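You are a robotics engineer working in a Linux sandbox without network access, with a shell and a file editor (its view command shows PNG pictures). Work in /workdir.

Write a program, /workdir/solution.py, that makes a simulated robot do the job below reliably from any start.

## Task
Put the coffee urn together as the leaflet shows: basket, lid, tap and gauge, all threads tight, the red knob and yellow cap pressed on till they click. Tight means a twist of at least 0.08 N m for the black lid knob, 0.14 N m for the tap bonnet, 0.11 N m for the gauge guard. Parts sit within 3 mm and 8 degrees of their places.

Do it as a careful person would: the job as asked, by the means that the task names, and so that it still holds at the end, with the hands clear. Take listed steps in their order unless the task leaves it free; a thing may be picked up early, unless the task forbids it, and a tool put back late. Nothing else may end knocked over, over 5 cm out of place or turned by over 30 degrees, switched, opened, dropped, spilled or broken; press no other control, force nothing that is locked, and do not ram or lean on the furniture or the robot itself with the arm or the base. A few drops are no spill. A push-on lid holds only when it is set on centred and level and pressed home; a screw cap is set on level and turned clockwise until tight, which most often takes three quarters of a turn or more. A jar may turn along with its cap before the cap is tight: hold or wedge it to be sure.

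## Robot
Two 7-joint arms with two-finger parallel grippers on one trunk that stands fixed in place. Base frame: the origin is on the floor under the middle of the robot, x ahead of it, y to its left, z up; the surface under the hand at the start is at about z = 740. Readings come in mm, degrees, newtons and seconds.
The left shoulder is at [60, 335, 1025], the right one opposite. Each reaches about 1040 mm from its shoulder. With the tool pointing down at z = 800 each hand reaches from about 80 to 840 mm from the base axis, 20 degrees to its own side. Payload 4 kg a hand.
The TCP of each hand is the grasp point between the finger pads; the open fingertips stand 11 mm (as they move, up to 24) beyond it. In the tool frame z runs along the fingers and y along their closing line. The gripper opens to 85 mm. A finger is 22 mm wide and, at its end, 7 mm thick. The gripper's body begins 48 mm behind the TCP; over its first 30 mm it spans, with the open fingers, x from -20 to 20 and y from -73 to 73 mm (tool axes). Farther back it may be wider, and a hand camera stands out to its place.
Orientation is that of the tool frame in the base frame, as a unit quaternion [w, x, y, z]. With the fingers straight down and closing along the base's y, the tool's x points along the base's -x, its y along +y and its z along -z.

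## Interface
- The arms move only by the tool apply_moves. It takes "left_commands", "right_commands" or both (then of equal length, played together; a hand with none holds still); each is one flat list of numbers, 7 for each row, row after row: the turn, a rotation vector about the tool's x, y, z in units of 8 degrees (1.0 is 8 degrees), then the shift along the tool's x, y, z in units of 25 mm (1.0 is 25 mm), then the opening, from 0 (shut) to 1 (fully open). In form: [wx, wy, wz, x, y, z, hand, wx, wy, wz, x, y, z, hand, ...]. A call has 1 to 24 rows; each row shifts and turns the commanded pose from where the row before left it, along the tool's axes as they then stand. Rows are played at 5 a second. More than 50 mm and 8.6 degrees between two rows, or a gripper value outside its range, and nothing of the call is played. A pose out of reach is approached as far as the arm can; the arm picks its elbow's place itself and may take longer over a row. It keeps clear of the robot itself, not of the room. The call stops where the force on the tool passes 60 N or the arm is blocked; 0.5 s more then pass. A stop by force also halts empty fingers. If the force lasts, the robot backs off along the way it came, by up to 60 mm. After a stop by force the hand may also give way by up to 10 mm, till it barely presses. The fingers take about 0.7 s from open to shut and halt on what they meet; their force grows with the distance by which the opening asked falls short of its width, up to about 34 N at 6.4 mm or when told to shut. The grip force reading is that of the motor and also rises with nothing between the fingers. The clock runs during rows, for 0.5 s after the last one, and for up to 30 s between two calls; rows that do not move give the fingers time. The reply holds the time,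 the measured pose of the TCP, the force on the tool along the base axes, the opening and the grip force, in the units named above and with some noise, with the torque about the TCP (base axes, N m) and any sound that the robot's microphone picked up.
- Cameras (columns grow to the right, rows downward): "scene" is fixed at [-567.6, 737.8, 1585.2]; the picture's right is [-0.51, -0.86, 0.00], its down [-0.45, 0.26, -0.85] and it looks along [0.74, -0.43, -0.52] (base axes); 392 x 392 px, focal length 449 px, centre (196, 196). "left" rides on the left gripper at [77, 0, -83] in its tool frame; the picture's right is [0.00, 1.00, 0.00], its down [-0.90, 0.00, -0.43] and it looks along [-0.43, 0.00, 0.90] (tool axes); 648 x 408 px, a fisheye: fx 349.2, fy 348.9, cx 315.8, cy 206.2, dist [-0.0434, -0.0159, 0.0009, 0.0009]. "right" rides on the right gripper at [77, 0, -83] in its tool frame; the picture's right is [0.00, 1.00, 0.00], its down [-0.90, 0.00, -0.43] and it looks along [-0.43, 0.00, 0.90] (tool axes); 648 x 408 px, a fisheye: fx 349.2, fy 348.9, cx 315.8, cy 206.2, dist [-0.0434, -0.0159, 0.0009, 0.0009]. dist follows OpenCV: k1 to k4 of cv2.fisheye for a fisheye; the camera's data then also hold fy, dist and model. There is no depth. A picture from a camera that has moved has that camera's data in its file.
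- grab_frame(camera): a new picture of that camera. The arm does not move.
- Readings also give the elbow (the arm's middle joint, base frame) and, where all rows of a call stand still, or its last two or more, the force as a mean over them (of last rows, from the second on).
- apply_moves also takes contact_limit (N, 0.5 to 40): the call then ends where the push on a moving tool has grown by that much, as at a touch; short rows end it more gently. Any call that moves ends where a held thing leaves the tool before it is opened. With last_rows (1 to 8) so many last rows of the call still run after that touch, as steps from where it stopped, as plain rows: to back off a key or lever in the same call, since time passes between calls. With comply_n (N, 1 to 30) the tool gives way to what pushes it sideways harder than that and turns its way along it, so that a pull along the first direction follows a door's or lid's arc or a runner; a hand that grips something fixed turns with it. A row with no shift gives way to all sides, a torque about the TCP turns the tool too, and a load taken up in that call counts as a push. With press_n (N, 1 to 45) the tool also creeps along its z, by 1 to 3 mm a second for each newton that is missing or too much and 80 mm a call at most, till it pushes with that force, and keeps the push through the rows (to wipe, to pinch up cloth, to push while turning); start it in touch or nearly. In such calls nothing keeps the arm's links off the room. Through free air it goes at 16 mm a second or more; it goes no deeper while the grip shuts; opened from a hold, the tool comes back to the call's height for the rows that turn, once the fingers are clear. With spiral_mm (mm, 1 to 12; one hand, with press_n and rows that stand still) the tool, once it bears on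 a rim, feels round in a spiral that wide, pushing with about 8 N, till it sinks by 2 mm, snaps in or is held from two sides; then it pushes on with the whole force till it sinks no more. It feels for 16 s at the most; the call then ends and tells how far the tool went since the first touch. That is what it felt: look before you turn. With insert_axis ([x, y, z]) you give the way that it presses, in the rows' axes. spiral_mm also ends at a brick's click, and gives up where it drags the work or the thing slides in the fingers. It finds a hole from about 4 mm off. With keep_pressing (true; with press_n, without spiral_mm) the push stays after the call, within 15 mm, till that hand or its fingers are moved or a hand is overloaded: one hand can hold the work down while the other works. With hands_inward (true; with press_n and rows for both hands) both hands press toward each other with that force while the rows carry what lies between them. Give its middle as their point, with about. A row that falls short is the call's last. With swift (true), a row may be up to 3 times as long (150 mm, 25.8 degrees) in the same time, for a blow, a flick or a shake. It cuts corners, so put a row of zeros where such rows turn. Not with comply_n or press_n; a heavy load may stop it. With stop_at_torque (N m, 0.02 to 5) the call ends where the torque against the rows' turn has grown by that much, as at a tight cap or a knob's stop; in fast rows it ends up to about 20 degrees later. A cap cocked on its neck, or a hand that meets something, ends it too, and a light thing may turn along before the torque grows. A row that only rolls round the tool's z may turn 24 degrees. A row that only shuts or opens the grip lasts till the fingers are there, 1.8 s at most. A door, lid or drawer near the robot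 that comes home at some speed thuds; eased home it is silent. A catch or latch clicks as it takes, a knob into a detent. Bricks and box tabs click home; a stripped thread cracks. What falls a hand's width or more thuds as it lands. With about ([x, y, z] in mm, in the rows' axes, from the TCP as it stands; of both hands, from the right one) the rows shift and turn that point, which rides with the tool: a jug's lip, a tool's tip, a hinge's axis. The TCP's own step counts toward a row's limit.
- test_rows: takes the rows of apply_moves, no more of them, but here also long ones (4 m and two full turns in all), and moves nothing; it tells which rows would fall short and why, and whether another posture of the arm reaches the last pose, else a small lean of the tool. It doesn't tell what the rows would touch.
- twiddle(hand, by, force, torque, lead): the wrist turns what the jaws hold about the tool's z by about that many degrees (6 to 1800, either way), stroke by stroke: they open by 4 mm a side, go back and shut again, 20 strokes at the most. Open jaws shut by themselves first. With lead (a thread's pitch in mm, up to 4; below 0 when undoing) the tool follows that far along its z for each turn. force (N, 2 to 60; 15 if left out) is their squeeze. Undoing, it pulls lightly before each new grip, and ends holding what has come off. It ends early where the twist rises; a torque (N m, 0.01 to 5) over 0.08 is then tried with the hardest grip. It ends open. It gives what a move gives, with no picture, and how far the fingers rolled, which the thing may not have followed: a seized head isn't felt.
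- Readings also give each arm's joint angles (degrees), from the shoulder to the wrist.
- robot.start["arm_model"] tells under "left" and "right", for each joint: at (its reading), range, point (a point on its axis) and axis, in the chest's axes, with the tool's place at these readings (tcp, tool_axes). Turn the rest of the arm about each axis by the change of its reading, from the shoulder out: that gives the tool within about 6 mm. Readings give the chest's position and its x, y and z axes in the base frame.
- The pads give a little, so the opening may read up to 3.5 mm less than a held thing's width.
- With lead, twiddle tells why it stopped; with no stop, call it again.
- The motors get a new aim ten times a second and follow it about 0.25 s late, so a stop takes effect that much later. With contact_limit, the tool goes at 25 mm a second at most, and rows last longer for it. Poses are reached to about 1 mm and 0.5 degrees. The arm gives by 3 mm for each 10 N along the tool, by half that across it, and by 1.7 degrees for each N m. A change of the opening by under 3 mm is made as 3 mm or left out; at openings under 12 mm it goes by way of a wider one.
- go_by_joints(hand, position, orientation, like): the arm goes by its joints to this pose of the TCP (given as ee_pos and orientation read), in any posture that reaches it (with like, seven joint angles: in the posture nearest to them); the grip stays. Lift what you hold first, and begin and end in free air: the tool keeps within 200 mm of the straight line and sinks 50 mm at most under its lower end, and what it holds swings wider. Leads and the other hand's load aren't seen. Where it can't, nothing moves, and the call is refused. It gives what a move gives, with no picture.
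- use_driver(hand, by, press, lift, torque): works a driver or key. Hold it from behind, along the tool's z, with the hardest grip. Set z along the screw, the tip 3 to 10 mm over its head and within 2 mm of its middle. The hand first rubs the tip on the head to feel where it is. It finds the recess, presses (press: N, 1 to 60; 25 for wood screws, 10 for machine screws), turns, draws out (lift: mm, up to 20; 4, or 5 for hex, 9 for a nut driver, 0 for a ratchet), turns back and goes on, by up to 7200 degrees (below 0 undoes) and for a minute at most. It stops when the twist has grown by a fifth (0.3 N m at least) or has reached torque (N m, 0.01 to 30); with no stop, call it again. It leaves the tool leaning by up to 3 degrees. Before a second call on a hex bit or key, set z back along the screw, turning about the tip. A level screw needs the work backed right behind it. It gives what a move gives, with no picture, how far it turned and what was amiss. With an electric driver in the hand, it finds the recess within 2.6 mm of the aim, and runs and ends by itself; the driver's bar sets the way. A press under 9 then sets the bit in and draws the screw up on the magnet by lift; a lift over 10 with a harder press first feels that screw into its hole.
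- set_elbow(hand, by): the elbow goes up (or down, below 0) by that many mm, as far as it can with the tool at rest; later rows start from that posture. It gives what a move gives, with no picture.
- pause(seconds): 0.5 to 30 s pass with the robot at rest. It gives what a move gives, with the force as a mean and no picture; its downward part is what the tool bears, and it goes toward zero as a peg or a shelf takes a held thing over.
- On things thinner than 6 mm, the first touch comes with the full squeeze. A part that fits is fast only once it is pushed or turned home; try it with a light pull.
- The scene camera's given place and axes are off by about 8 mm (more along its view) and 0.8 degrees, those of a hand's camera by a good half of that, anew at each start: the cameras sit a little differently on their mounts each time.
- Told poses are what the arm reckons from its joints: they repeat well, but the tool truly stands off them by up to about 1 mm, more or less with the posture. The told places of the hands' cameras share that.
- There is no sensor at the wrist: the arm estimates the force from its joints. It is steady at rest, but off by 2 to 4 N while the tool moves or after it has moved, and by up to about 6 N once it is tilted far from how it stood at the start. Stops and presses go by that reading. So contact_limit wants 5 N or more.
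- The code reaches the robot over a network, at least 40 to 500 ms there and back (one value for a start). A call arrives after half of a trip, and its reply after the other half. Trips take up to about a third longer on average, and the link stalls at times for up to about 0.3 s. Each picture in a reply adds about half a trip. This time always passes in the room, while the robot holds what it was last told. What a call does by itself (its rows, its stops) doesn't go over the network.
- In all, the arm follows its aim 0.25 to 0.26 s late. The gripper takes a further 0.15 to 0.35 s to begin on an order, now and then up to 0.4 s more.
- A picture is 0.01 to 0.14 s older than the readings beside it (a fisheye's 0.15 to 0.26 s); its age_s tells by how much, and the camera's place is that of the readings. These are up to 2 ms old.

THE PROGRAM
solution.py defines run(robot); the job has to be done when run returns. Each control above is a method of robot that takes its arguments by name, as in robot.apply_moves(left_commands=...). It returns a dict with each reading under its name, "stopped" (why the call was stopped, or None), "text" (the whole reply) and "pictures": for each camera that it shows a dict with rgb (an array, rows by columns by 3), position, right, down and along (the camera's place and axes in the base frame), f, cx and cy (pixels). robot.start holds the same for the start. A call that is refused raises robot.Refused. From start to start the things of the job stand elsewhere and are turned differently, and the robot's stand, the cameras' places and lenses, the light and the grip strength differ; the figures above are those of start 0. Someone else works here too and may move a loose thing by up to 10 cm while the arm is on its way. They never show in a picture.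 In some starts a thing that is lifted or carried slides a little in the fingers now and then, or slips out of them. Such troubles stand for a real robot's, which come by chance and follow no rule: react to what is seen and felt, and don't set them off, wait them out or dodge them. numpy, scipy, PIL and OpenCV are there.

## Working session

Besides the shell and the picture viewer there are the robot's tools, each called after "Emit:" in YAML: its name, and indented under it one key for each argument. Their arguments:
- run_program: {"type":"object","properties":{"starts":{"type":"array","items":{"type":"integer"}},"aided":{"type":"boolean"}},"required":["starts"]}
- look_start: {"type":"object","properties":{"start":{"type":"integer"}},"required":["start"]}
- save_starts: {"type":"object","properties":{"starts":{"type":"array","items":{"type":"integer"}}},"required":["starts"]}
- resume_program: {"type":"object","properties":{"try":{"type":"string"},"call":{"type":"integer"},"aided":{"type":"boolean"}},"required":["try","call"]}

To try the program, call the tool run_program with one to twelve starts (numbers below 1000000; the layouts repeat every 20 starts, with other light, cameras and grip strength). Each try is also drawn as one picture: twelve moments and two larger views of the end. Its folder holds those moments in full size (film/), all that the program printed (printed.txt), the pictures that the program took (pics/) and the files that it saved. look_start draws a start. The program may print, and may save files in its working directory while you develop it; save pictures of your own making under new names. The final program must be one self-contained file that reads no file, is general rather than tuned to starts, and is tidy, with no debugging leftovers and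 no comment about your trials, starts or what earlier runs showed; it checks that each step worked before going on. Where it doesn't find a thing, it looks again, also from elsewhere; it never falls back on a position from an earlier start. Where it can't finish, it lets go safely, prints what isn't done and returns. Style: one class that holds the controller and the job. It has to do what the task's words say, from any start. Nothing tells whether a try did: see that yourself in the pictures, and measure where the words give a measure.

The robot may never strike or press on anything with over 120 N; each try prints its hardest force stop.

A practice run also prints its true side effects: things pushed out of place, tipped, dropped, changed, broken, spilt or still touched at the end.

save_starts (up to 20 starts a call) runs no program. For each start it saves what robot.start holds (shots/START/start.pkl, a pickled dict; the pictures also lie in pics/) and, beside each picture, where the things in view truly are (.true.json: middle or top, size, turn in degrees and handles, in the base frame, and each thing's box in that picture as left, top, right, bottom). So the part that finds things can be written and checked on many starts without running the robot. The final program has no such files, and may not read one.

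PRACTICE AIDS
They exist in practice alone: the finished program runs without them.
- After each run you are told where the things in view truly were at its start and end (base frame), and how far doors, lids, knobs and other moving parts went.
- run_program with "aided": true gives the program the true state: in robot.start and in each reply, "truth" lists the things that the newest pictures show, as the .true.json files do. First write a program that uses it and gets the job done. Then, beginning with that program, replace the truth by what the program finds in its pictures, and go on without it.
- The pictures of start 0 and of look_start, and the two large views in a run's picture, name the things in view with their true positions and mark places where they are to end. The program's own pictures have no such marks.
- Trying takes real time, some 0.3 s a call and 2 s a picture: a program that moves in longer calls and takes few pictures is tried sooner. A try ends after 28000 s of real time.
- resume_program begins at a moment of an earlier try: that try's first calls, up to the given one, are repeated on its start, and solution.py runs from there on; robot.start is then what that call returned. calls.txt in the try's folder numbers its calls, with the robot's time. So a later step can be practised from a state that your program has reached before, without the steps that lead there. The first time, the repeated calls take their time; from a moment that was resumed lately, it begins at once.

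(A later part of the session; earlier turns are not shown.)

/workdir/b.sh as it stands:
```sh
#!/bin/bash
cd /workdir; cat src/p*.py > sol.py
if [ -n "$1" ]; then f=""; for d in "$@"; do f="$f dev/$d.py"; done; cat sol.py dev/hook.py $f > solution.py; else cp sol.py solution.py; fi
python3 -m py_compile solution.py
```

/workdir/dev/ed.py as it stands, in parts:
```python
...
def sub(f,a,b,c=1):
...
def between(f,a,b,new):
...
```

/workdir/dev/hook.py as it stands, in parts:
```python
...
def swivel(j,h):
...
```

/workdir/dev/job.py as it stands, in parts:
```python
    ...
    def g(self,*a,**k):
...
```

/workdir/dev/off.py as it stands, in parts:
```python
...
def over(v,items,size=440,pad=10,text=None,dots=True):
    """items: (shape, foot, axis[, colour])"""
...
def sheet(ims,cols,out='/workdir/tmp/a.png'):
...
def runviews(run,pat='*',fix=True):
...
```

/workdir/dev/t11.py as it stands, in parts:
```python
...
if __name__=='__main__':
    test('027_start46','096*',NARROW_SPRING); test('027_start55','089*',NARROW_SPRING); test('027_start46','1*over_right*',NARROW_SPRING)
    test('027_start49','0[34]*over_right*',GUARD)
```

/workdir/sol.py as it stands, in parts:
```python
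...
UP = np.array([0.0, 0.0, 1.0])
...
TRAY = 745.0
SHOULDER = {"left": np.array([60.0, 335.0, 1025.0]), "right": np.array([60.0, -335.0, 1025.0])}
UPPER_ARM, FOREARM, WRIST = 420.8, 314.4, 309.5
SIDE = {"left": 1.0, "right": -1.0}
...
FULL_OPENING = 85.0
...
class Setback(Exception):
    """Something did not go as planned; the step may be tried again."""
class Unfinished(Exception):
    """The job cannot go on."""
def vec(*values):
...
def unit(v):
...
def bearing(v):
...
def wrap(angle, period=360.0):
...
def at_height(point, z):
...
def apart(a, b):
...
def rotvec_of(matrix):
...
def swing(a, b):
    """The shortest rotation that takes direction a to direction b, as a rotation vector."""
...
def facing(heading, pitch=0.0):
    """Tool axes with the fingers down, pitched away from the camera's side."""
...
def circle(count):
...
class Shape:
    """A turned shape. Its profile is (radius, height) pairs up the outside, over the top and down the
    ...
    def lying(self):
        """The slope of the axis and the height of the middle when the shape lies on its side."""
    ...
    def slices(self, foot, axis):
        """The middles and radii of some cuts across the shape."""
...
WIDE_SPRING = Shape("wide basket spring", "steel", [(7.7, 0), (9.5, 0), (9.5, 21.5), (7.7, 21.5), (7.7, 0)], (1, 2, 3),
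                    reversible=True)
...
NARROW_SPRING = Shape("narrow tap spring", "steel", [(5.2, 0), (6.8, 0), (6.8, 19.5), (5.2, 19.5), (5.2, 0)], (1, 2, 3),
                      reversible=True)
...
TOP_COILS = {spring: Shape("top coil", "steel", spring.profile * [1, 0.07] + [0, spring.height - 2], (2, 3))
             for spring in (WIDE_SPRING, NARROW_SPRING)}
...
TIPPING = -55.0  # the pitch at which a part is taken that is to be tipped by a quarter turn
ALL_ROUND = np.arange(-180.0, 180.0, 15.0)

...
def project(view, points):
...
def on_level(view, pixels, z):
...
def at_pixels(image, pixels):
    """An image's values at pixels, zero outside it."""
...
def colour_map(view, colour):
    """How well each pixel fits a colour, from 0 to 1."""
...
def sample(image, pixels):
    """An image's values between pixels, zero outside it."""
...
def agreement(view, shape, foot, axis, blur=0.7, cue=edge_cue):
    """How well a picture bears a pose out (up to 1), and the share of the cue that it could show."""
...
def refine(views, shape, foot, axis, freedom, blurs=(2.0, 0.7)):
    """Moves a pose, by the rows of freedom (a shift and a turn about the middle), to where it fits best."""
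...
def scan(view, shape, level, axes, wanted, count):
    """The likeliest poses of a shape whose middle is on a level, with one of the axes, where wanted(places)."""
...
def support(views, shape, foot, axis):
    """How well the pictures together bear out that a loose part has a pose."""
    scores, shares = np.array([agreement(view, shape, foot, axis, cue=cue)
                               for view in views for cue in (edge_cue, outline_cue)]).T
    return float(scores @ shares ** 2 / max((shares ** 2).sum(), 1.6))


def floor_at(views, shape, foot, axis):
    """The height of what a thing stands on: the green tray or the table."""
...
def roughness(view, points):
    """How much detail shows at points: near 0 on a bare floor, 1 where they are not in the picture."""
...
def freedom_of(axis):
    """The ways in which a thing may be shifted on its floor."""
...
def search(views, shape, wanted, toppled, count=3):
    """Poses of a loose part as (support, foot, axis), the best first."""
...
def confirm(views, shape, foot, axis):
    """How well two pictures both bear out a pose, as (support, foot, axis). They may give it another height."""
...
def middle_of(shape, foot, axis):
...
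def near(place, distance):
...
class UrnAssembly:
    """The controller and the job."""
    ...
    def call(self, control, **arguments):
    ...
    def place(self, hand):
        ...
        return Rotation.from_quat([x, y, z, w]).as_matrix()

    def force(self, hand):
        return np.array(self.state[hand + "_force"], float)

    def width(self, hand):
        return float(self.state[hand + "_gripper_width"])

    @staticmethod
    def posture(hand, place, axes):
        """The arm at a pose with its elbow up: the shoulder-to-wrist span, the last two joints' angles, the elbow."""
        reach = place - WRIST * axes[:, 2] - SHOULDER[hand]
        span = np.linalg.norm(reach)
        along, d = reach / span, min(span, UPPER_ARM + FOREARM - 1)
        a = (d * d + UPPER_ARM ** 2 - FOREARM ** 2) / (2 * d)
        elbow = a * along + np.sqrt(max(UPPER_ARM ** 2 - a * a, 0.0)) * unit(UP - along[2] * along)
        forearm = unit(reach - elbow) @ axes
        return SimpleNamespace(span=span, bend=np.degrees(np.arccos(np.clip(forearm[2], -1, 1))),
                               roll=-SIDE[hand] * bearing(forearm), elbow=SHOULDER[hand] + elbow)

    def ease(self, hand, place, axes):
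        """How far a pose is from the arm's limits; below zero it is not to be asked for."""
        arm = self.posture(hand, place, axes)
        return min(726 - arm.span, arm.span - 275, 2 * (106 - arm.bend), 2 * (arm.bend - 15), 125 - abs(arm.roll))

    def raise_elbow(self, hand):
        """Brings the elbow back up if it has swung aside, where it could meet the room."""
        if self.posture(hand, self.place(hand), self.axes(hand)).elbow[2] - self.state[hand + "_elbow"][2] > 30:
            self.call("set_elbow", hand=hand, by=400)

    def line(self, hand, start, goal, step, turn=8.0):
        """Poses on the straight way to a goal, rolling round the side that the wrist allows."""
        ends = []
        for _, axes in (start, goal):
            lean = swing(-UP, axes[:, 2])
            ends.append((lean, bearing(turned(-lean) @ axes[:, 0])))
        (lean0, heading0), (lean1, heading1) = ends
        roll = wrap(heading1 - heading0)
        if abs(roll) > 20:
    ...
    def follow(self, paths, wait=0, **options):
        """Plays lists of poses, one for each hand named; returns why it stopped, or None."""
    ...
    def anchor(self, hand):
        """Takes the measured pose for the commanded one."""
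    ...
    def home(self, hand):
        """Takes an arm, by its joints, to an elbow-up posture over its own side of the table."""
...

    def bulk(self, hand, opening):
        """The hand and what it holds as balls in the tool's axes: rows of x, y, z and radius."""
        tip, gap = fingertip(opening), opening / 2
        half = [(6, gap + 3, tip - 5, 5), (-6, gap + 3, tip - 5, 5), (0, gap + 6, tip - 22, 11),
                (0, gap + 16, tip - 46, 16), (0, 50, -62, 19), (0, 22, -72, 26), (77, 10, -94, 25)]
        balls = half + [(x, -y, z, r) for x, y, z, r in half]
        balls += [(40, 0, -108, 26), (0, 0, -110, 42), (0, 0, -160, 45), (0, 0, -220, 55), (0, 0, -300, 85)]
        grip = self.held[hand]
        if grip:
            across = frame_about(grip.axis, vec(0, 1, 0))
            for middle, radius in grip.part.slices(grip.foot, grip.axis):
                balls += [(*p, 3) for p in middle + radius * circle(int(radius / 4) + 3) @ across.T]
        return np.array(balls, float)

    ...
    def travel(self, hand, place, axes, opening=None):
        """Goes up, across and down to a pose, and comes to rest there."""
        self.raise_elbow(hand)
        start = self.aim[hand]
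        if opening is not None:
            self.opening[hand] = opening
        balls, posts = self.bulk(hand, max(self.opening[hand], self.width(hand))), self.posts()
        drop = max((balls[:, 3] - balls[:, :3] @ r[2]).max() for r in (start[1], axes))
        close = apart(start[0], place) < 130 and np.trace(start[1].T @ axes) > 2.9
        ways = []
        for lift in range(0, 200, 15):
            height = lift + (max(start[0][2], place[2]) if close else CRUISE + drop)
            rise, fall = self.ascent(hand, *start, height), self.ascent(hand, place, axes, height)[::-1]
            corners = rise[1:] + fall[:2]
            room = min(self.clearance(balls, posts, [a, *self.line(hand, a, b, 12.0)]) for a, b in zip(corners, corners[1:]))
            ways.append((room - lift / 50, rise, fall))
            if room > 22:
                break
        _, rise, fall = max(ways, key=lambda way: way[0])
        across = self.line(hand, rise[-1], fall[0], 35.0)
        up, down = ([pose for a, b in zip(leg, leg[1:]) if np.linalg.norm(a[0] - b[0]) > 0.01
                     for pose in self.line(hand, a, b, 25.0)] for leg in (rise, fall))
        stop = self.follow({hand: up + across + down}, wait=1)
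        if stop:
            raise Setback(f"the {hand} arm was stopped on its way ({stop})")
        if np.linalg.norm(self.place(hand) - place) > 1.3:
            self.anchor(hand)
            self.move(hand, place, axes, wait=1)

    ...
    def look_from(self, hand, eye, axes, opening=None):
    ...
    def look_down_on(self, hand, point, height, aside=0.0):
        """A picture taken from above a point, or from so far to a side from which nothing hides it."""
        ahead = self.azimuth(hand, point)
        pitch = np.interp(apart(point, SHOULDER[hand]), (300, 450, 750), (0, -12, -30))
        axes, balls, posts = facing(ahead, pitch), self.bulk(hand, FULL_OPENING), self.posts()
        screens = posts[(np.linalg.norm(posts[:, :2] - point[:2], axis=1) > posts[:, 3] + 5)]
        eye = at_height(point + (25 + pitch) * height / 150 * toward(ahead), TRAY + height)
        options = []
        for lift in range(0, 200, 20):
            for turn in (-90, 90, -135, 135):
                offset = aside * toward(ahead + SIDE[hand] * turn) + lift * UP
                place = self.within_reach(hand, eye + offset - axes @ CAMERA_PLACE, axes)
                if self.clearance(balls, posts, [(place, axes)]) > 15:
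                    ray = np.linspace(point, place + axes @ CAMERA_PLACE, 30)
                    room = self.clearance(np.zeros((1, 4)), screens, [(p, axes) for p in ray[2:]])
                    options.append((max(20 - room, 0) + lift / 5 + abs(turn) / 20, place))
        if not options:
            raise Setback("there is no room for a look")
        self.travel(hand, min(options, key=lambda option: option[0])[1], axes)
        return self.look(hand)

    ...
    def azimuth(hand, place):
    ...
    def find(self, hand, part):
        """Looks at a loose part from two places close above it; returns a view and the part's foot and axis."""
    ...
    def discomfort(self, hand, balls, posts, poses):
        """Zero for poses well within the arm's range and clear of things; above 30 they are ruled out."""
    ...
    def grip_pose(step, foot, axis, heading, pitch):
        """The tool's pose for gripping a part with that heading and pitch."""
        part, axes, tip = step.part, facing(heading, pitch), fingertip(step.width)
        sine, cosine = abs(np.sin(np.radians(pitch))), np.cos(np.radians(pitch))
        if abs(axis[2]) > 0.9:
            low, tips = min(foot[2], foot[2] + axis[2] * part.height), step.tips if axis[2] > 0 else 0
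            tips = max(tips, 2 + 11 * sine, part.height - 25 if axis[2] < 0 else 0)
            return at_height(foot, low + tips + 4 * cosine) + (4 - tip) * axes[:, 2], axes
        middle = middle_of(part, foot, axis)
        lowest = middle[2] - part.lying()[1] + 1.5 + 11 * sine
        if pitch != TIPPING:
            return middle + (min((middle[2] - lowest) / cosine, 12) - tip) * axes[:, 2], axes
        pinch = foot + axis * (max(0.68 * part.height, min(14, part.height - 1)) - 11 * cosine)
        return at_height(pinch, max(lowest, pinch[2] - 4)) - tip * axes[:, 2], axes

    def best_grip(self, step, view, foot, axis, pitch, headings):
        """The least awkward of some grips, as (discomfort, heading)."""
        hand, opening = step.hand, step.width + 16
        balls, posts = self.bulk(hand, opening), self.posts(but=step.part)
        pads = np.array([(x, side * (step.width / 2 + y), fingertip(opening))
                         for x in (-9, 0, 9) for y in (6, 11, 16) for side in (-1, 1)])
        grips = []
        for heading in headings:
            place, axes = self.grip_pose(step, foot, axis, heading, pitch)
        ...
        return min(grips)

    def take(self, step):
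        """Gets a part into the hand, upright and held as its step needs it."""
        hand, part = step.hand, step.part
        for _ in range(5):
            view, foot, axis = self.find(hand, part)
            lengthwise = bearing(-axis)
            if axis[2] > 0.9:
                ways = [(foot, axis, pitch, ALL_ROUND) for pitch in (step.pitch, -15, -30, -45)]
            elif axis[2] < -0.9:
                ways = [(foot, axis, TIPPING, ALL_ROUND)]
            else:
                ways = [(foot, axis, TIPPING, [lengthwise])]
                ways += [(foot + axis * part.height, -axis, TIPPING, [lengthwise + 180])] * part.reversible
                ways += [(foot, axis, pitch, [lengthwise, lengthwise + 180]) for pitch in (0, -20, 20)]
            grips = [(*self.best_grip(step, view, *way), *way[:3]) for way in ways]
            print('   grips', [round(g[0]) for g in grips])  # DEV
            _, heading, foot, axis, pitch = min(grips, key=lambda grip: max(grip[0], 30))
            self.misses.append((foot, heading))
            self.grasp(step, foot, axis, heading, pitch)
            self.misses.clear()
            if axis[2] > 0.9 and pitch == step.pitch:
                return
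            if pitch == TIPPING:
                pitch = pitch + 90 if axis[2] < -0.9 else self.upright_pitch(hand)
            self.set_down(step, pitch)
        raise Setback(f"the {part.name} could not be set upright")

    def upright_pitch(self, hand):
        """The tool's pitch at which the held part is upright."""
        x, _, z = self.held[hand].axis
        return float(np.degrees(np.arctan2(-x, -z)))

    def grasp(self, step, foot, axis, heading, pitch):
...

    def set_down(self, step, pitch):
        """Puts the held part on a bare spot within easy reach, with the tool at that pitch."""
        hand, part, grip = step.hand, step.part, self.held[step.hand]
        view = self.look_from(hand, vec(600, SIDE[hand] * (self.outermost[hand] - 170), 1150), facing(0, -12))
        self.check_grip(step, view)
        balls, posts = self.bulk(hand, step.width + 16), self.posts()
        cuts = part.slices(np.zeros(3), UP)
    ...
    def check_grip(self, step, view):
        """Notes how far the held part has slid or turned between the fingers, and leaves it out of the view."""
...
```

```bash
cd /workdir && cat > dev/t20.py <<'E'
from off import *
ims=[]
for n in ['095_find','096_find','097_hover','099_find','100_find','109_hover','110_find','111_find']:
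    v=runviews('032_start95',n+'*')[0]
    t=[t for t in v.meta['truth'] if t['name']=='narrow tap spring'][0]
    axis=vec(0,1,0); c=vec(*t['centre'])+0.7*UP
    foot,axis=refine([v],NARROW_SPRING,c-axis*9.75,axis,freedom_of(axis))
    e=agreement(v,NARROW_SPRING,foot,axis); o=agreement(v,NARROW_SPRING,foot,axis,cue=outline_cue)
    print(n,e,o,middle_of(NARROW_SPRING,foot,axis),c)
    ims.append(over(v,[(NARROW_SPRING,foot,axis)],size=300,pad=25,text='%s e%.2f o%.2f'%(n,e[0],o[0]),dots=False))
sheet(ims,4)
E
PYTHONPATH=dev:$PYTHONPATH python3 dev/t20.py; PYTHONPATH=dev:$PYTHONPATH python3 dev/lay.py 2>&1 | head -20
```

```text
095_find (0.17707995020559236, 1.0) (0.6417267254541221, 1.0) [ 557.33 -458.65  746.7 ] [ 557.  -459.   746.7]
096_find (0.23160609799342535, 1.0) (0.6317307693779055, 1.0) [ 557.32 -458.56  746.7 ] [ 557.  -459.   746.7]
097_hover (0.5264265641508894, 1.0) (0.6202572350632456, 1.0) [ 557.51 -459.44  746.7 ] [ 557.  -459.   746.7]
099_find (0.14348727188698812, 1.0) (0.3857793669098285, 1.0) [ 693.46 -282.64  751.7 ] [ 693.  -283.   751.7]
100_find (0.09431106916729194, 1.0) (0.3639990776697416, 1.0) [ 691.28 -282.68  751.7 ] [ 693.  -283.   751.7]
109_hover (0.11114464015330679, 1.0) (0.43771487143885024, 1.0) [ 692.36 -282.68  751.7 ] [ 693.  -283.   751.7]
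110_find (0.12843964297000615, 1.0) (0.3876841806926001, 1.0) [ 691.   -282.49  751.7 ] [ 693.  -283.   751.7]
111_find (0.07711324612575463, 1.0) (0.4128353044034461, 1.0) [ 690.64 -282.64  751.7 ] [ 693.  -283.   751.7]
 0 urn 519, 105 tap  167 cup  365, -91 bask  373, 372 pump  552, 340 lid  536, 484 filt  374, 516 knob  614,-379 seal  374,-261 ns  419,-320 guard  544,-407 (-57, 92, 731)
 1 urn 601, -51 tap  170 cup  415,-241 bask  475, 211 pump  655, 190 lid  650, 322 filt  467, 355 knob  556,-458 seal  439,-398 ns  459,-526 guard  613,-437 (-172, 0, 745)
 2 urn 510,  41 tap  -87 cup  415,-191 bask  451, 284 pump  623, 226 lid  628, 370 filt  473, 426 knob  658,-477 seal  393,-357 ns  424,-357 guard  598,-403 (68, 92, 736)
 3 urn 584,  46 tap  -98 cup  465,-191 bask  510, 254 pump  690, 227 lid  669, 370 filt  507, 398 knob  693,-476 seal  500,-396 ns  572,-478 guard  690,-391 (-90, 0, 745)
 4 urn 491,  23 tap  103 cup  365,-141 bask  381, 326 pump  558, 285 lid  549, 429 filt  389, 469 knob  533,-330 seal  399,-435 ns  316,-422 guard  529,-424 (159, 92, 735)
 5 urn 514, -52 tap  -86 cup  415,-291 bask  433, 204 pump  601, 133 lid  616, 277 filt  466, 344 knob  612,-582 seal  434,-467 ns  503,-497 guard  578,-445 (-40, 92, 736)
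 6 urn 490, -23 tap -180 cup  315,-241 bask  365, 221 pump  541, 173 lid  537, 318 filt  379, 364 knob  498,-416 seal  402,-517 ns  237,-474 guard  520,-534 (-148, 92, 735)
 7 urn 502,  48 tap   23 cup  365,-141 bask  385, 301 pump  565, 276 lid  543, 419 filt  380, 445 knob  608,-413 seal  344,-427 ns  386,-294 guard  534,-349 (164, 92, 740)
 8 urn 531, -49 tap -177 cup  415,-241 bask  447, 216 pump  625, 183 lid  609, 327 filt  448, 360 knob  559,-393 seal  516,-450 ns  458,-541 guard  632,-533 (-3, 92, 735)
 9 urn 509, -33 tap -167 cup  415,-241 bask  436, 204 pump  617, 181 lid  592, 324 filt  429, 348 knob  676,-532 seal  398,-388 ns  391,-517 guard  615,-418 (46, 90, 745)
10 urn 683, -37 tap -167 cup  515,-241 bask  522, 213 pump  698, 166 lid  693, 311 filt  535, 357 knob  675,-471 seal  526,-403 ns  492,-529 guard  771,-425 (-133, 0, 745)
11 urn 606,  58 tap -178 cup  465,-141 bask  488, 298 pump  669, 291 lid  633, 431 filt  468, 440 knob  641,-426 seal  438,-331 ns  479,-439 guard  621,-338 (50, 92, 736)
12 urn 467,   0 tap  171 cup  365,-191 bask  415, 276 pump  594, 244 lid  586, 376 filt  416, 420 knob  515,-346 seal  450,-473 ns  321,-333 guard  537,-386 (30, 92, 740)
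13 urn 499,  -4 tap  -93 cup  365,-241 bask  375, 219 pump  554, 188 lid  537, 331 filt  368, 355 knob  518,-517 seal  348,-527 ns  340,-432 guard  512,-391 (-106, 92, 740)
14 urn 490, -33 tap   80 cup  365,-191 bask  389, 269 pump  561, 212 lid  565, 357 filt  409, 412 knob  617,-463 seal  301,-404 ns  456,-492 guard  546,-470 (-2, 0, 740)
15 urn 639, -25 tap   91 cup  515,-191 bask  536, 252 pump  713, 210 lid  705, 354 filt  545, 395 knob  673,-346 seal  622,-494 ns  557,-459 guard  770,-406 (-157, 0, 745)
16 urn 657,   1 tap    4 cup  515,-191 bask  552, 252 pump  732, 224 lid  713, 367 filt  550, 396 knob  687,-354 seal  521,-421 ns  472,-397 guard  740,-391 (-90, 0, 745)
17 urn 581, -32 tap  173 cup  415,-241 bask  426, 211 pump  606, 186 lid  584, 329 filt  421, 355 knob  578,-525 seal  370,-517 ns  435,-528 guard  592,-451 (-18, 92, 740)
18 urn 587,  -9 tap   91 cup  429,-188 bask  453, 245 pump  634, 238 lid  598, 378 filt  434, 388 knob  609,-382 seal  509,-490 ns  484,-349 guard  612,-475 (15, 92, 735)
19 urn 524,  22 tap -171 cup  415,-191 bask  459, 251 pump  640, 239 lid  608, 380 filt  443, 394 knob  663,-415 seal  394,-470 ns  480,-364 guard  563,-478 (157, 92, 735)
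```

View /workdir/tmp/a.png

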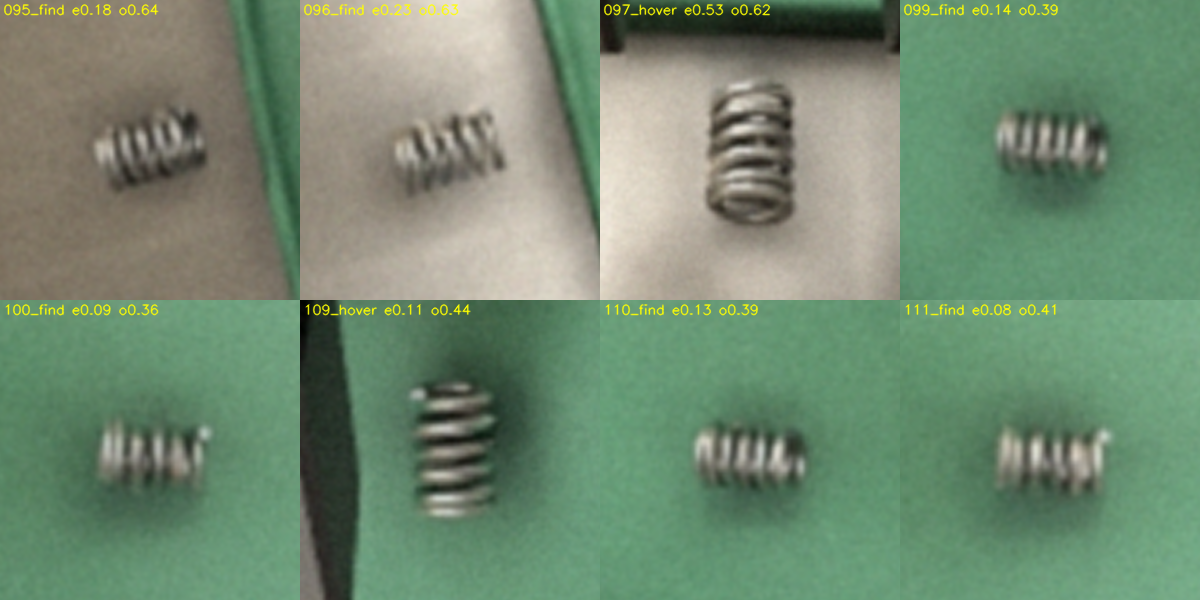

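```bash
cd /workdir && cat > dev/t21.py <<'E'
from off import *
def spring(name,ri,ro,h,n):
    zs=np.linspace(0,h,n+1)
    return Shape(name,'steel',[(ri,0),*((ro,z) for z in zs),(ri,h),(ri,0)],tuple(range(1,n+3)),reversible=True)
N2=spring('narrow tap spring',5.2,6.8,19.5,5); W2=spring('wide basket spring',7.7,9.5,21.5,5)
for run in ['032_start95','032_start81','032_start82','032_start84','032_start87','032_start91','032_start93','030_start66','027_start46','027_start55']:
  for old,new,key in((NARROW_SPRING,N2,'narrow'),(WIDE_SPRING,W2,'wide')):
    vs=runviews(run,'*find_%s*'%key)[:4 if key=='narrow' else 2]
    for k in range(0,len(vs)-1,2):
        views=vs[k:k+2]
        t=[t for t in views[1].meta['truth'] if t['name']==old.name]
        if not t: continue
        t=t[0]; c=vec(*t['centre']); out=[]
        for part in (old,new):
            found=search(views[1:],part,near(c,140),True,5)
            found=[confirm(views,part,*pose) for s,*pose in found[:3]]
            out.append([(round(f[0],2),int(apart(middle_of(part,*f[1:]),c)),'L' if abs(f[2][2])<.5 else 'S') for f in found])
        print(run,key,t['tilt'],out[0],'|',out[1],flush=True)
E
PYTHONPATH=dev:$PYTHONPATH timeout 560 python3 dev/t21.py | sed 's/np.float64//g'
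```

```text
032_start95 narrow 90 [(0.39, 71, 'S'), (0.42, 0, 'L'), (-0.03, 133, 'S')] | [(0.47, 71, 'S'), (0.32, 2, 'S'), (-0.05, 127, 'L')]
032_start95 narrow 90 [(0.13, 65, 'S'), (-0.01, 90, 'L'), (0.24, 0, 'L')] | [(0.1, 67, 'S'), (0.23, 0, 'L'), (-0.0, 90, 'L')]
032_start95 wide 0 [(0.78, 1, 'S'), (0.0, 109, 'S'), (0.41, 96, 'S')] | [(0.74, 1, 'S'), (0.0, 109, 'S'), (0.41, 96, 'S')]
032_start81 wide 0 [(0.77, 0, 'S'), (0.0, 109, 'S'), (0.48, 96, 'S')] | [(0.74, 0, 'S'), (0.0, 109, 'S'), (0.49, 96, 'S')]
032_start82 narrow 0 [(0.66, 1, 'S'), (0.28, 29, 'S'), (0.12, 137, 'S')] | [(0.61, 2, 'S'), (0.35, 31, 'S'), (0.12, 114, 'S')]
032_start82 wide 0 [(0.73, 1, 'S'), (0.0, 109, 'S'), (0.41, 94, 'S')] | [(0.71, 1, 'S'), (0.0, 109, 'S'), (0.41, 95, 'S')]
032_start84 narrow 0 [(0.53, 0, 'S'), (0.25, 82, 'S'), (-0.01, 81, 'S')] | [(0.49, 0, 'S'), (0.31, 81, 'S'), (0.06, 94, 'S')]
032_start84 wide 0 [(0.72, 0, 'S'), (0.11, 108, 'S'), (0.36, 96, 'S')] | [(0.7, 0, 'S'), (0.36, 97, 'S'), (0.23, 69, 'L')]
032_start87 narrow 0 [(0.68, 0, 'S'), (0.3, 131, 'S'), (0.13, 88, 'S')] | [(0.66, 1, 'S'), (0.36, 133, 'S'), (0.19, 98, 'S')]
032_start87 wide 0 [(0.75, 0, 'S'), (0.24, 108, 'S'), (0.41, 96, 'S')] | [(0.72, 0, 'S'), (0.21, 107, 'S'), (0.4, 96, 'S')]
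032_start91 narrow 0 [(0.71, 0, 'S'), (0.37, 112, 'S'), (0.01, 40, 'S')] | [(0.68, 0, 'S'), (0.34, 113, 'S'), (-0.09, 41, 'S')]
032_start91 wide 0 [(0.82, 0, 'S'), (0.07, 109, 'S'), (0.47, 96, 'S')] | [(0.8, 0, 'S'), (0.07, 109, 'S'), (0.47, 96, 'S')]
032_start93 narrow 0 [(0.75, 0, 'S'), (0.39, 90, 'S'), (0.04, 108, 'L')] | [(0.73, 0, 'S'), (0.51, 91, 'S'), (0.02, 108, 'L')]
032_start93 wide 0 [(0.8, 0, 'S'), (0.21, 108, 'S'), (0.46, 96, 'S')] | [(0.77, 0, 'S'), (0.21, 108, 'S'), (0.48, 96, 'S')]
030_start66 wide 0 [(0.75, 0, 'S'), (0.42, 95, 'S'), (0.48, 109, 'S')] | [(0.71, 1, 'S'), (0.49, 109, 'S'), (0.39, 95, 'S')]
027_start46 narrow 90 [(0.0, 0, 'L'), (0.0, 132, 'S'), (-0.03, 98, 'L')] | [(0.0, 0, 'L'), (0.0, 112, 'S'), (0.0, 55, 'L')]
027_start46 narrow 90 [] | []
027_start55 narrow 90 [(-0.02, 0, 'L'), (0.17, 134, 'S'), (-0.06, 110, 'S')] | [(-0.02, 0, 'L'), (0.18, 134, 'S'), (-0.06, 108, 'S')]
027_start55 narrow 90 [(0.01, 128, 'S'), (0.0, 124, 'S'), (-0.0, 131, 'L')] | [(-0.0, 138, 'S'), (-0.0, 131, 'L')]
```

```bash
cd /workdir && cat > dev/t22.py <<'E'
from off import *
part=NARROW_SPRING
for run in sorted(os.listdir('runs')):
    if not run[:3] in('030','032'): continue
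    vs=runviews(run,'*find_narrow*')[:8 if '95' in run else 2]
    for k in range(0,len(vs)-1,2):
        views=vs[k:k+2]
        t=[t for t in views[1].meta['truth'] if t['name']==part.name]
        if not t: continue
        t=t[0]; c=vec(*t['centre']); out=[]
        for axes,h in (([UP],9.75),(circle(18),6.8)):
            best=(-1,)
            for foot,axis in scan(views[1],part,TRAY-2+h,axes,near(c,10),3):
                m=middle_of(part,foot,axis); m=on_level(views[1],project(views[1],m),floor_at(views[1:],part,foot,axis)+h)
                pose=refine(views[1:],part,m-axis*9.75,axis,freedom_of(axis))
                best=max(best,(round(support(views[1:],part,*pose),2),round(confirm(views,part,*pose)[0],2),round(agreement(views[1],part,*pose)[0],2),round(agreement(views[1],part,*pose,cue=outline_cue)[0],2)))
            out.append(best)
        print(run,t['tilt'],'S',out[0],'L',out[1],flush=True)
E
PYTHONPATH=dev:$PYTHONPATH timeout 560 python3 dev/t22.py | sed 's/np.float64//g'
```

```text
030_start60 0 S (0.57, 0.53, 0.56, 0.57) L (0.23, 0.23, 0.08, 0.39)
030_start61 0 S (0.69, 0.7, 0.58, 0.81) L (0.3, 0.3, 0.15, 0.46)
030_start69 0 S (0.7, 0.71, 0.56, 0.84) L (0.32, 0.36, 0.18, 0.46)
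030_start70 0 S (0.67, 0.7, 0.58, 0.76) L (0.23, 0.31, 0.01, 0.44)
030_start76 0 S (0.63, 0.6, 0.76, 0.5) L (0.29, 0.23, 0.19, 0.38)
032_start82 0 S (0.73, 0.66, 0.72, 0.74) L (0.27, 0.15, 0.22, 0.32)
032_start84 0 S (0.62, 0.53, 0.59, 0.65) L (0.3, 0.24, 0.22, 0.37)
032_start85 0 S (0.65, 0.57, 0.66, 0.63) L (0.28, 0.2, 0.1, 0.46)
032_start87 0 S (0.76, 0.68, 0.71, 0.81) L (0.25, 0.23, 0.16, 0.33)
032_start89 0 S (0.69, 0.71, 0.53, 0.86) L (0.27, 0.37, 0.08, 0.46)
032_start91 0 S (0.72, 0.71, 0.58, 0.86) L (0.38, 0.36, 0.3, 0.47)
032_start92 0 S (0.61, 0.54, 0.7, 0.52) L (0.23, 0.16, 0.08, 0.37)
032_start93 0 S (0.82, 0.75, 0.74, 0.9) L (0.29, 0.26, 0.18, 0.39)
032_start95 90 S (0.33, 0.3, 0.2, 0.47) L (0.44, 0.42, 0.24, 0.64)
032_start95 90 S (0.16, 0.12, 0.07, 0.25) L (0.22, 0.24, 0.09, 0.36)
032_start95 90 S (0.14, 0.12, 0.14, 0.14) L (0.25, 0.22, 0.08, 0.42)
032_start95 90 S (-1,) L (-1,)
032_start97 0 S (0.77, 0.72, 0.61, 0.94) L (0.31, 0.33, 0.14, 0.48)
032_start98 0 S (0.81, 0.72, 0.74, 0.88) L (0.25, 0.22, 0.18, 0.31)
```

```bash
cd /workdir && cat > dev/eflip.py <<'E'
def run(robot):
    j=UrnAssembly(robot); h='right'
    j.home('left'); j.home(h)
    def rep(t): print(t,'t=%.1f'%j.state['t'],j.place(h),'err',np.linalg.norm(j.place(h)-j.aim[h][0]).round(1),np.linalg.norm(rotvec_of(j.axes(h).T@j.aim[h][1])).round(1),j.state[h+'_joint angles'],j.state[h+'_elbow'],'swivel %.0f'%swivel(j,h),j.state.get('stopped'))
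    def go(p,hd,pt):
        j.follow({h:j.line(h,j.aim[h],(vec(*p),facing(hd,pt)),35.0)},wait=1); rep('go %s %s %s'%(p,hd,pt))
    def gbj(p,hd,pt,like):
        x,y,z,w=Rotation.from_matrix(facing(hd,pt)).as_quat()
        try: j.call('go_by_joints',hand=h,position=list(p),orientation=[w,x,y,z],like=like)
        except robot.Refused as e: print('REFUSED',e)
        j.aim[h]=vec(*p),facing(hd,pt); rep('gbj %s %s %s'%(p,hd,pt)); j.anchor(h)
    go((560,-335,1000),0,0)
    go((690,-335,950),0,-55)
    go((690,-335,880),0,-55)
    go((690,-335,950),0,-55)
    go((560,-335,1000),0,0)
    gbj((690,-335,950),0,-55,[0,10,0,115,0,-30,0])
    def short(p,hd0,hd1):
        P0=j.aim[h][0]
        j.follow({h:[(P0+t*(vec(*p)-P0),facing(hd0+t*(hd1-hd0),-55)) for t in np.linspace(0,1,16)[1:]]},wait=1); rep('short %s %s'%(p,hd1))
    short((690,-335,890),0,40)
    short((690,-335,890),40,-40)
    short((600,-400,890),-40,0)
    short((780,-300,890),0,20)
    short((690,-335,950),20,0)
    gbj((560,-335,1000),0,0,[0,10,0,100,0,60,0])
    go((690,-335,950),10,-55)
    go((560,-335,1000),0,0)
    go((690,-335,950),-20,-55)
    go((560,-335,1000),0,0)
    print('\n'*2500)
E
./b.sh eflip
```

```text
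(no output)
```

Emit:
run_program:
  starts: [92]
  aided: true

```text
start 92: the program ran to its end; ended at 62 s after 18 calls; force stops 0; side effects: none; picture: runs/033_start92/film.png
truly, at the start (base frame, mm): coffee urn body middle [433.0, 5.0, 847.0], turned -99.0 degrees; pump tube middle [594.0, 244.0, 827.0], turned -92.0 degrees; wide basket spring middle [475.0, -191.0, 756.0], turned -90.0 degrees; coffee basket middle [415.0, 276.0, 769.0], turned -92.0 degrees; mesh filter middle [416.0, 420.0, 756.0], turned -92.0 degrees; water spreader middle [565.0, -226.0, 753.0], turned -90.0 degrees; urn lid middle [586.0, 376.0, 766.0], turned 86.0 degrees; seat cup middle [365.0, -191.0, 754.0], turned -90.0 degrees; tap stem middle [365.0, -256.0, 776.0], turned -90.0 degrees; narrow tap spring middle [321.0, -333.0, 755.0], turned -149.0 degrees; gauge seal middle [450.0, -472.0, 744.0], turned -21.0 degrees; gauge tube middle [590.0, -331.0, 807.0], turned -90.0 degrees; black lid knob middle [515.0, -346.0, 759.0], turned -10.0 degrees; tap bonnet middle [440.0, -251.0, 756.0], turned -90.0 degrees; red tap knob middle [435.0, -316.0, 760.0], turned -90.0 degrees; gauge guard middle [537.0, -386.0, 758.0], turned 30.0 degrees
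truly, at the end (base frame, mm): coffee urn body middle [433.0, 5.0, 847.0], turned -99.0 degrees; pump tube middle [594.0, 244.0, 827.0], turned -92.0 degrees; wide basket spring middle [475.0, -191.0, 756.0], turned -90.0 degrees; coffee basket middle [415.0, 276.0, 769.0], turned -92.0 degrees; mesh filter middle [416.0, 420.0, 756.0], turned -92.0 degrees; water spreader middle [565.0, -226.0, 753.0], turned -90.0 degrees; urn lid middle [586.0, 376.0, 766.0], turned 86.0 degrees; seat cup middle [365.0, -191.0, 754.0], turned -90.0 degrees; tap stem middle [365.0, -256.0, 776.0], turned -90.0 degrees; narrow tap spring middle [321.0, -333.0, 755.0], turned -149.0 degrees; gauge seal middle [450.0, -472.0, 744.0], turned -21.0 degrees; gauge tube middle [590.0, -331.0, 807.0], turned -90.0 degrees; black lid knob middle [515.0, -346.0, 759.0], turned -10.0 degrees; tap bonnet middle [440.0, -251.0, 756.0], turned -90.0 degrees; red tap knob middle [435.0, -316.0, 760.0], turned -90.0 degrees; gauge guard middle [537.0, -386.0, 758.0], turned 30.0 degrees
```

```bash
cd /workdir && grep -v '^$' runs/033_start92/printed.txt | cut -c1-230
```

```text
go (560, -335, 1000) 0 0 t=11.0 [ 560.2 -334.6 1000.4] err 0.6 0.4 [11.1, 28.2, 19.0, 78.7, -9.1, 74.3, 8.2] [257.8, -297.1, 1394.9] swivel -10 None
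go (690, -335, 950) 0 -55 t=13.6 [ 690.7 -335.2  952. ] err 2.1 0.3 [-12.8, 30.5, -16.4, 117.2, -15.8, -22.9, 20.4] [265.1, -382.9, 1388.2] swivel 9 None
go (690, -335, 880) 0 -55 t=14.8 [ 689.9 -334.8  881.2] err 1.2 0.3 [-13.2, 40.6, -17.3, 119.7, -11.6, -35.2, 18.5] [323.8, -397.8, 1345.0] swivel 12 None
go (690, -335, 950) 0 -55 t=16.0 [ 690.1 -334.3  951.9] err 2.0 0.2 [-12.2, 30.3, -15.7, 117.3, -15.1, -22.8, 19.5] [264.7, -380.0, 1388.8] swivel 9 None
go (560, -335, 1000) 0 0 t=18.6 [ 560.2 -334.9 1001.6] err 1.6 0.4 [8.1, 27.9, 14.2, 78.5, -6.8, 74.2, 6.4] [257.1, -307.9, 1396.1] swivel -7 None
gbj (690, -335, 950) 0 -55 t=24.2 [ 690.1 -334.7  950.1] err 0.3 0.1 [1.5, 29.3, 3.2, 118.0, 4.9, -22.3, -5.1] [266.0, -330.2, 1391.9] swivel -1 None
short (690, -335, 890) 40 t=28.0 [ 689.6 -335.1  888.9] err 1.2 0.1 [-42.0, 49.5, -33.0, 101.2, 105.6, -24.7, -47.7] [291.9, -547.0, 1301.0] swivel 25 None
short (690, -335, 890) -40 t=32.7 [ 690.1 -334.6  890. ] err 0.4 0.1 [60.6, 68.1, 75.1, 104.5, -65.3, 16.3, -7.1] [261.1, 7.1, 1175.9] swivel -64 None
short (600, -400, 890) 0 t=36.6 [ 599.9 -399.8  889.7] err 0.4 0.4 [-6.5, 33.7, 9.7, 135.5, 20.9, -46.1, -11.2] [292.0, -361.8, 1374.0] swivel -4 None
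short (780, -300, 890) 20 t=40.4 [ 780.4 -300.6  889.6] err 0.8 0.4 [-13.7, 46.1, -10.9, 98.1, 50.6, -20.9, -26.6] [352.1, -406.9, 1317.1] swivel 9 None
short (690, -335, 950) 0 t=44.2 [ 689.7 -335.3  950.1] err 0.4 0.2 [7.5, 29.4, 11.7, 118.4, 14.2, -23.4, -16.4] [267.0, -308.1, 1390.9] swivel -5 None
gbj (560, -335, 1000) 0 0 t=49.9 [ 559.8 -335.6 1000.1] err 0.6 0.2 [12.0, 28.4, 20.7, 78.7, -10.0, 74.5, 9.2] [259.1, -294.0, 1393.9] swivel -10 None
go (690, -335, 950) 10 -55 t=52.9 [ 690.3 -334.9  949.5] err 0.6 0.4 [-40.9, 40.8, -49.7, 115.3, -28.1, -22.1, 55.9] [260.1, -514.0, 1346.0] swivel 32 None
go (560, -335, 1000) 0 0 t=56.1 [ 560.  -334.  1000.7] err 1.2 0.3 [15.1, 29.1, 26.1, 78.5, -13.0, 75.5, 11.2] [262.0, -282.2, 1391.2] swivel -14 None
go (690, -335, 950) -20 -55 t=58.9 [ 690.  -334.5  949.8] err 0.5 0.1 [43.7, 37.9, 46.8, 114.5, -10.5, -11.3, -24.6] [255.0, -154.1, 1353.8] swivel -27 None
go (560, -335, 1000) 0 0 t=61.7 [ 560.2 -334.7 1000.3] err 0.5 0.3 [13.3, 28.8, 23.1, 78.5, -11.5, 75.0, 10.2] [261.1, -289.1, 1391.8] swivel -12 None
```

```bash
cd /workdir && cat > dev/t23.py <<'E'
from off import *
ims=[]
for run in ['030_start66','032_start92','032_start95']:
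    vs=runviews(run,'*over_right*')[:6]
    X0,X1,Y0,Y1=150,1050,-800,100
    acc=np.zeros((X1-X0,Y1-Y0,3)); w=np.zeros(acc.shape[:2])
    X,Y=np.meshgrid(np.arange(X1,X0,-1.),np.arange(Y1,Y0,-1.),indexing='ij')
    for v in vs:
        p=project(v,np.stack([X,Y,740+0*X],-1)).astype(np.float32)
        ok=at_pixels(v.free,p)*(1/np.linalg.norm(p-v.middle,axis=-1).clip(30))**4
        better=ok>w
        acc[better]=cv2.remap(v.rgb,p,None,cv2.INTER_LINEAR)[better]; w=np.maximum(w,ok)
    im=acc.astype(np.uint8)
    for x in range(200,1050,100): cv2.line(im,(0,X1-x),(20,X1-x),(255,0,0),2); cv2.putText(im,str(x),(22,X1-x+6),0,.7,(255,0,0),2)
    for y in range(-700,100,100): cv2.line(im,(Y1-y,0),(Y1-y,20),(255,0,0),2); cv2.putText(im,str(y),(Y1-y-25,40),0,.7,(255,0,0),2)
    ims.append(cv2.resize(im,None,fx=.6,fy=.6,interpolation=cv2.INTER_AREA))
sheet(ims,3)
E
PYTHONPATH=dev:$PYTHONPATH python3 dev/t23.py
```

```text
(no output)
```

View /workdir/tmp/a.png

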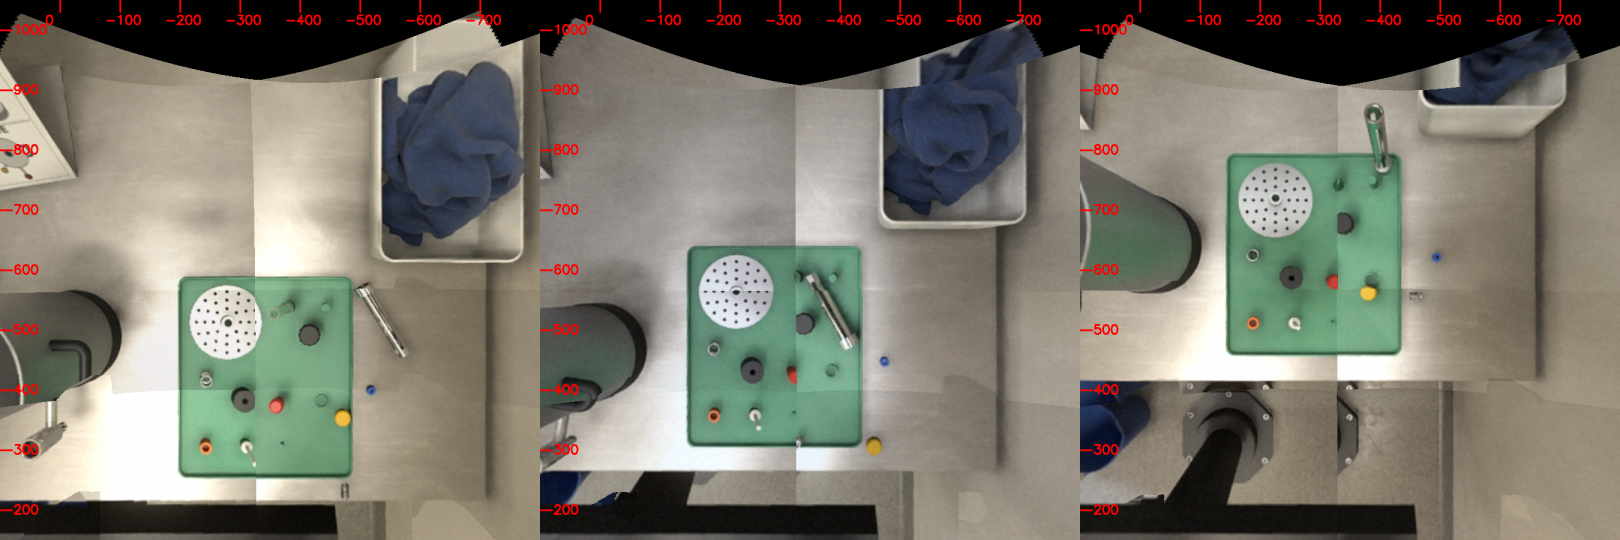

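```bash
cd /workdir
cat dev/ed.py; PYTHONPATH=dev:$PYTHONPATH python3 - <<'E'
from ed import *
between(p3,'    @staticmethod\n    def posture','    def raise_elbow','''    @staticmethod
    def posture(hand, place, axes):
        """The arm at a pose with its elbow up: the shoulder-to-wrist span, the tool's skew from the arm's plane,
        the last two joints' angles and the elbow. Only a tool in that plane can bend on through the straight."""
        reach = place - WRIST * axes[:, 2] - SHOULDER[hand]
        span = np.linalg.norm(reach)
        along, d = reach / span, min(span, UPPER_ARM + FOREARM - 1)
        a = (d * d + UPPER_ARM ** 2 - FOREARM ** 2) / (2 * d)
        elbow = a * along + np.sqrt(max(UPPER_ARM ** 2 - a * a, 0.0)) * unit(UP - along[2] * along)
        forearm = unit(reach - elbow) @ axes
        skew, bend, roll = wrap(bearing(axes[:, 1]) + 90 - bearing(reach)), np.arccos(forearm[2]), bearing(forearm)
        if abs(skew) < 35:
            bend, roll = np.copysign(bend, forearm[0]), skew
        return SimpleNamespace(span=span, skew=skew, bend=np.degrees(bend), roll=-SIDE[hand] * roll,
                               elbow=SHOULDER[hand] + elbow)

    def ease(self, hand, place, axes):
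        """How far a pose is from the arm's limits; below zero it is not to be asked for."""
        arm, lean = self.posture(hand, place, axes), np.linalg.norm(swing(-UP, axes[:, 2]))
        wrist = max(min(2 * (arm.bend - 15), 125 - abs(arm.roll), 3 * (50 - lean)), 45 - 2.5 * abs(arm.skew))
        return min(726 - arm.span, arm.span - 275, 2 * (106 - abs(arm.bend)), wrist)

''')
sub(p5,'''        middle = middle_of(part, foot, axis)
        lowest = middle[2] - part.lying()[1] + 1.5 + 11 * sine
        if pitch != TIPPING:
            return middle + (min((middle[2] - lowest) / cosine, 12) - tip) * axes[:, 2], axes
''','''        lowest = middle_of(part, foot, axis)[2] - part.lying()[1] + 1.5 + 11 * sine
        if pitch != TIPPING:
            pinch = foot + axis * part.height * (0.72 if part.height > TALL else 0.5)
            return pinch + (min((pinch[2] - lowest) / cosine, 12) - tip) * axes[:, 2], axes
''')
between(p5,'    def take(self, step):','    def upright_pitch','''    def take(self, step):
        """Gets a part into the hand, upright and held as its step needs it. One that lies, or that can only be
        reached aslant, is first stood up within easy reach."""
        hand, part = step.hand, step.part
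        for _ in range(6):
            view, foot, axis = self.find(hand, part)
            if axis[2] > 0.9:
                ways = [(foot, axis, pitch, ALL_ROUND) for pitch in (step.pitch, -15, -30, -45)]
            elif axis[2] < -0.9:
                ways = [(foot, axis, pitch, self.azimuth(hand, foot) + ALL_ROUND) for pitch in (TIPPING, 0, -25)]
            else:
                ends = [(foot, axis)] + [(foot + axis * part.height, -axis)] * part.reversible
                turns = (180, 0) if part.height > TALL else (0, 180)
                ways = [(*end, TIPPING, [bearing(-end[1])]) for end in ends]
                ways += [(*end, pitch, [bearing(-end[1]) + turn]) for pitch in (0, -20, 20) for turn in turns for end in ends]
            grips = [(*self.best_grip(step, view, *way), *way[:3]) for way in ways]
            print('   grips', [round(g[0]) for g in grips])  # DEV
            _, heading, foot, axis, pitch = min(grips, key=lambda grip: max(grip[0], 30))
            self.misses.append((foot, heading))
            self.grasp(step, foot, axis, heading, pitch)
            self.misses.clear()
            if axis[2] > 0.9 and pitch == step.pitch:
                return
            upright = self.upright_pitch(hand)
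            if (-100 if part.height > TALL else TIPPING) < upright < 50:
                pitch = upright
            elif pitch == TIPPING:
                pitch += 90
            self.set_down(step, pitch)
        raise Setback(f"the {part.name} could not be set upright")

''')
between(p5,'        view = self.look_from(hand, vec(600, SIDE[hand] * (self.outermost','        if not options:\n            raise Unfinished(f"there is no room to put','''        inside = self.outermost[hand] - 130
        view = self.look_from(hand, vec(620, SIDE[hand] * (inside - 60), 1150), facing(0, -22))
        self.check_grip(step, view)
        balls, posts = self.bulk(hand, step.width + 16), self.posts()
        cuts = part.slices(np.zeros(3), UP)
        spots = on_level(view, np.mgrid[100:560:22, 40:280:20].reshape(2, -1).T, TRAY)
        options = []
        for spot in spots[SIDE[hand] * spots[:, 1] < inside]:
            for heading in self.azimuth(hand, spot) + ALL_ROUND[::2]:
                axes = facing(heading, pitch)
                axis = axes @ grip.axis
                low = min(axis[2] * middle[2] - radius * np.hypot(*axis[:2]) for middle, radius in cuts)
                foot = at_height(spot - axis * part.height / 2, TRAY - low)
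                place = foot - axes @ grip.foot
                cost = self.discomfort(hand, balls, posts, [(place, axes), (place + 60 * UP, axes)])
                if cost > 40:
                    continue
                footprint = np.concatenate([circle(14) * (radius + margin) + at_height(foot + axis * middle[2], TRAY)
                                            for middle, radius in cuts for margin in (-radius / 2, 4, 12, 20)])
                cost += 400 * roughness(view, footprint).mean()
                cost += 10 * (1 - sample(colour_map(view, "green"), project(view, footprint)).mean())
                options.append((cost + self.next_grip_cost(step, foot, axis, posts), foot, axis, place, axes))
''')
sub(p5,'    def set_down(self, step, pitch):','''    def next_grip_cost(self, step, foot, axis, posts):
        """How awkward it will be to go on with a part that is put down in a pose."""
        ahead, balls = self.azimuth(step.hand, foot), self.bulk(step.width + 16)
        if axis[2] > 0.9:
            ways = [(0, ahead, step.pitch)]
        elif axis[2] < -0.9:
            ways = [(0, ahead, TIPPING)]
        else:
            ways = [(0, bearing(-axis), TIPPING), (0, bearing(axis), TIPPING)][:1 + step.part.reversible]
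            ways += [(40, bearing(-axis), 0)]
        return min(extra + self.discomfort(step.hand, balls, posts, [self.grip_pose(step, foot, axis, *way)])
                   for extra, *way in ways)

    def set_down(self, step, pitch):''')
sub(p3,'''    def bulk(self, hand, opening):
        """The hand and what it holds as balls in the tool's axes: rows of x, y, z and radius."""''','''    @staticmethod
    def bulk(opening, grip=None):
        """A hand and what it holds as balls in the tool's axes: rows of x, y, z and radius."""''')
sub(p3,'''        grip = self.held[hand]
        if grip:
            across''','''        if grip:
            across''')
sub(p3,'self.bulk(hand, max(self.opening[hand], self.width(hand)))','self.bulk(max(self.opening[hand], self.width(hand)), self.held[hand])')
sub(p4,'self.bulk(hand, FULL_OPENING)','self.bulk(FULL_OPENING)')
sub(p5,'self.bulk(hand, opening)','self.bulk(opening)')
sub(p5,'self.bulk(hand, step.width + 16), self.posts()','self.bulk(step.width + 16, grip), self.posts()')
sub(p1,'ALL_ROUND = ','TALL = 100.0  # a part taller than this can be stood up by a level hand\nALL_ROUND = ')
sub(p2,'''    return float(scores @ shares ** 2 / max((shares ** 2).sum(), 1.6))''','''    coiled = shape in TOP_COILS and abs(axis[2]) < 0.9  # from the side, a spring's outline is broken up
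    return float(scores @ shares ** 2 / max((shares ** 2).sum(), 1.6)) * (1.4 if coiled else 1.0)''')
E
grep -n 'bulk(' src/*.py
```

```text
import os
os.chdir('/workdir')
p0,p1,p2,p3,p4,p5=['src/'+n+'.py' for n in('p0_head','p1_parts','p2_vision','p3_arm','p4_find','p5_job')]; job='dev/job.py'
def sub(f,a,b,c=1):
    s=open(f).read(); assert a in s,(f,a[:60]); open(f,'w').write(s.replace(a,b,c))
def between(f,a,b,new):
    s=open(f).read(); i=s.index(a); j=s.index(b,i) if b else len(s); open(f,'w').write(s[:i]+new+s[j:])
src/p3_arm.py:166:    def bulk(opening, grip=None):
src/p3_arm.py:208:        balls, posts = self.bulk(max(self.opening[hand], self.width(hand)), self.held[hand]), self.posts()
src/p4_find.py:16:        axes, balls, posts = facing(ahead, pitch), self.bulk(FULL_OPENING), self.posts()
src/p5_job.py:89:        balls, posts = self.bulk(opening), self.posts(but=step.part)
src/p5_job.py:172:        ahead, balls = self.azimuth(step.hand, foot), self.bulk(step.width + 16)
src/p5_job.py:189:        balls, posts = self.bulk(step.width + 16, grip), self.posts()
```

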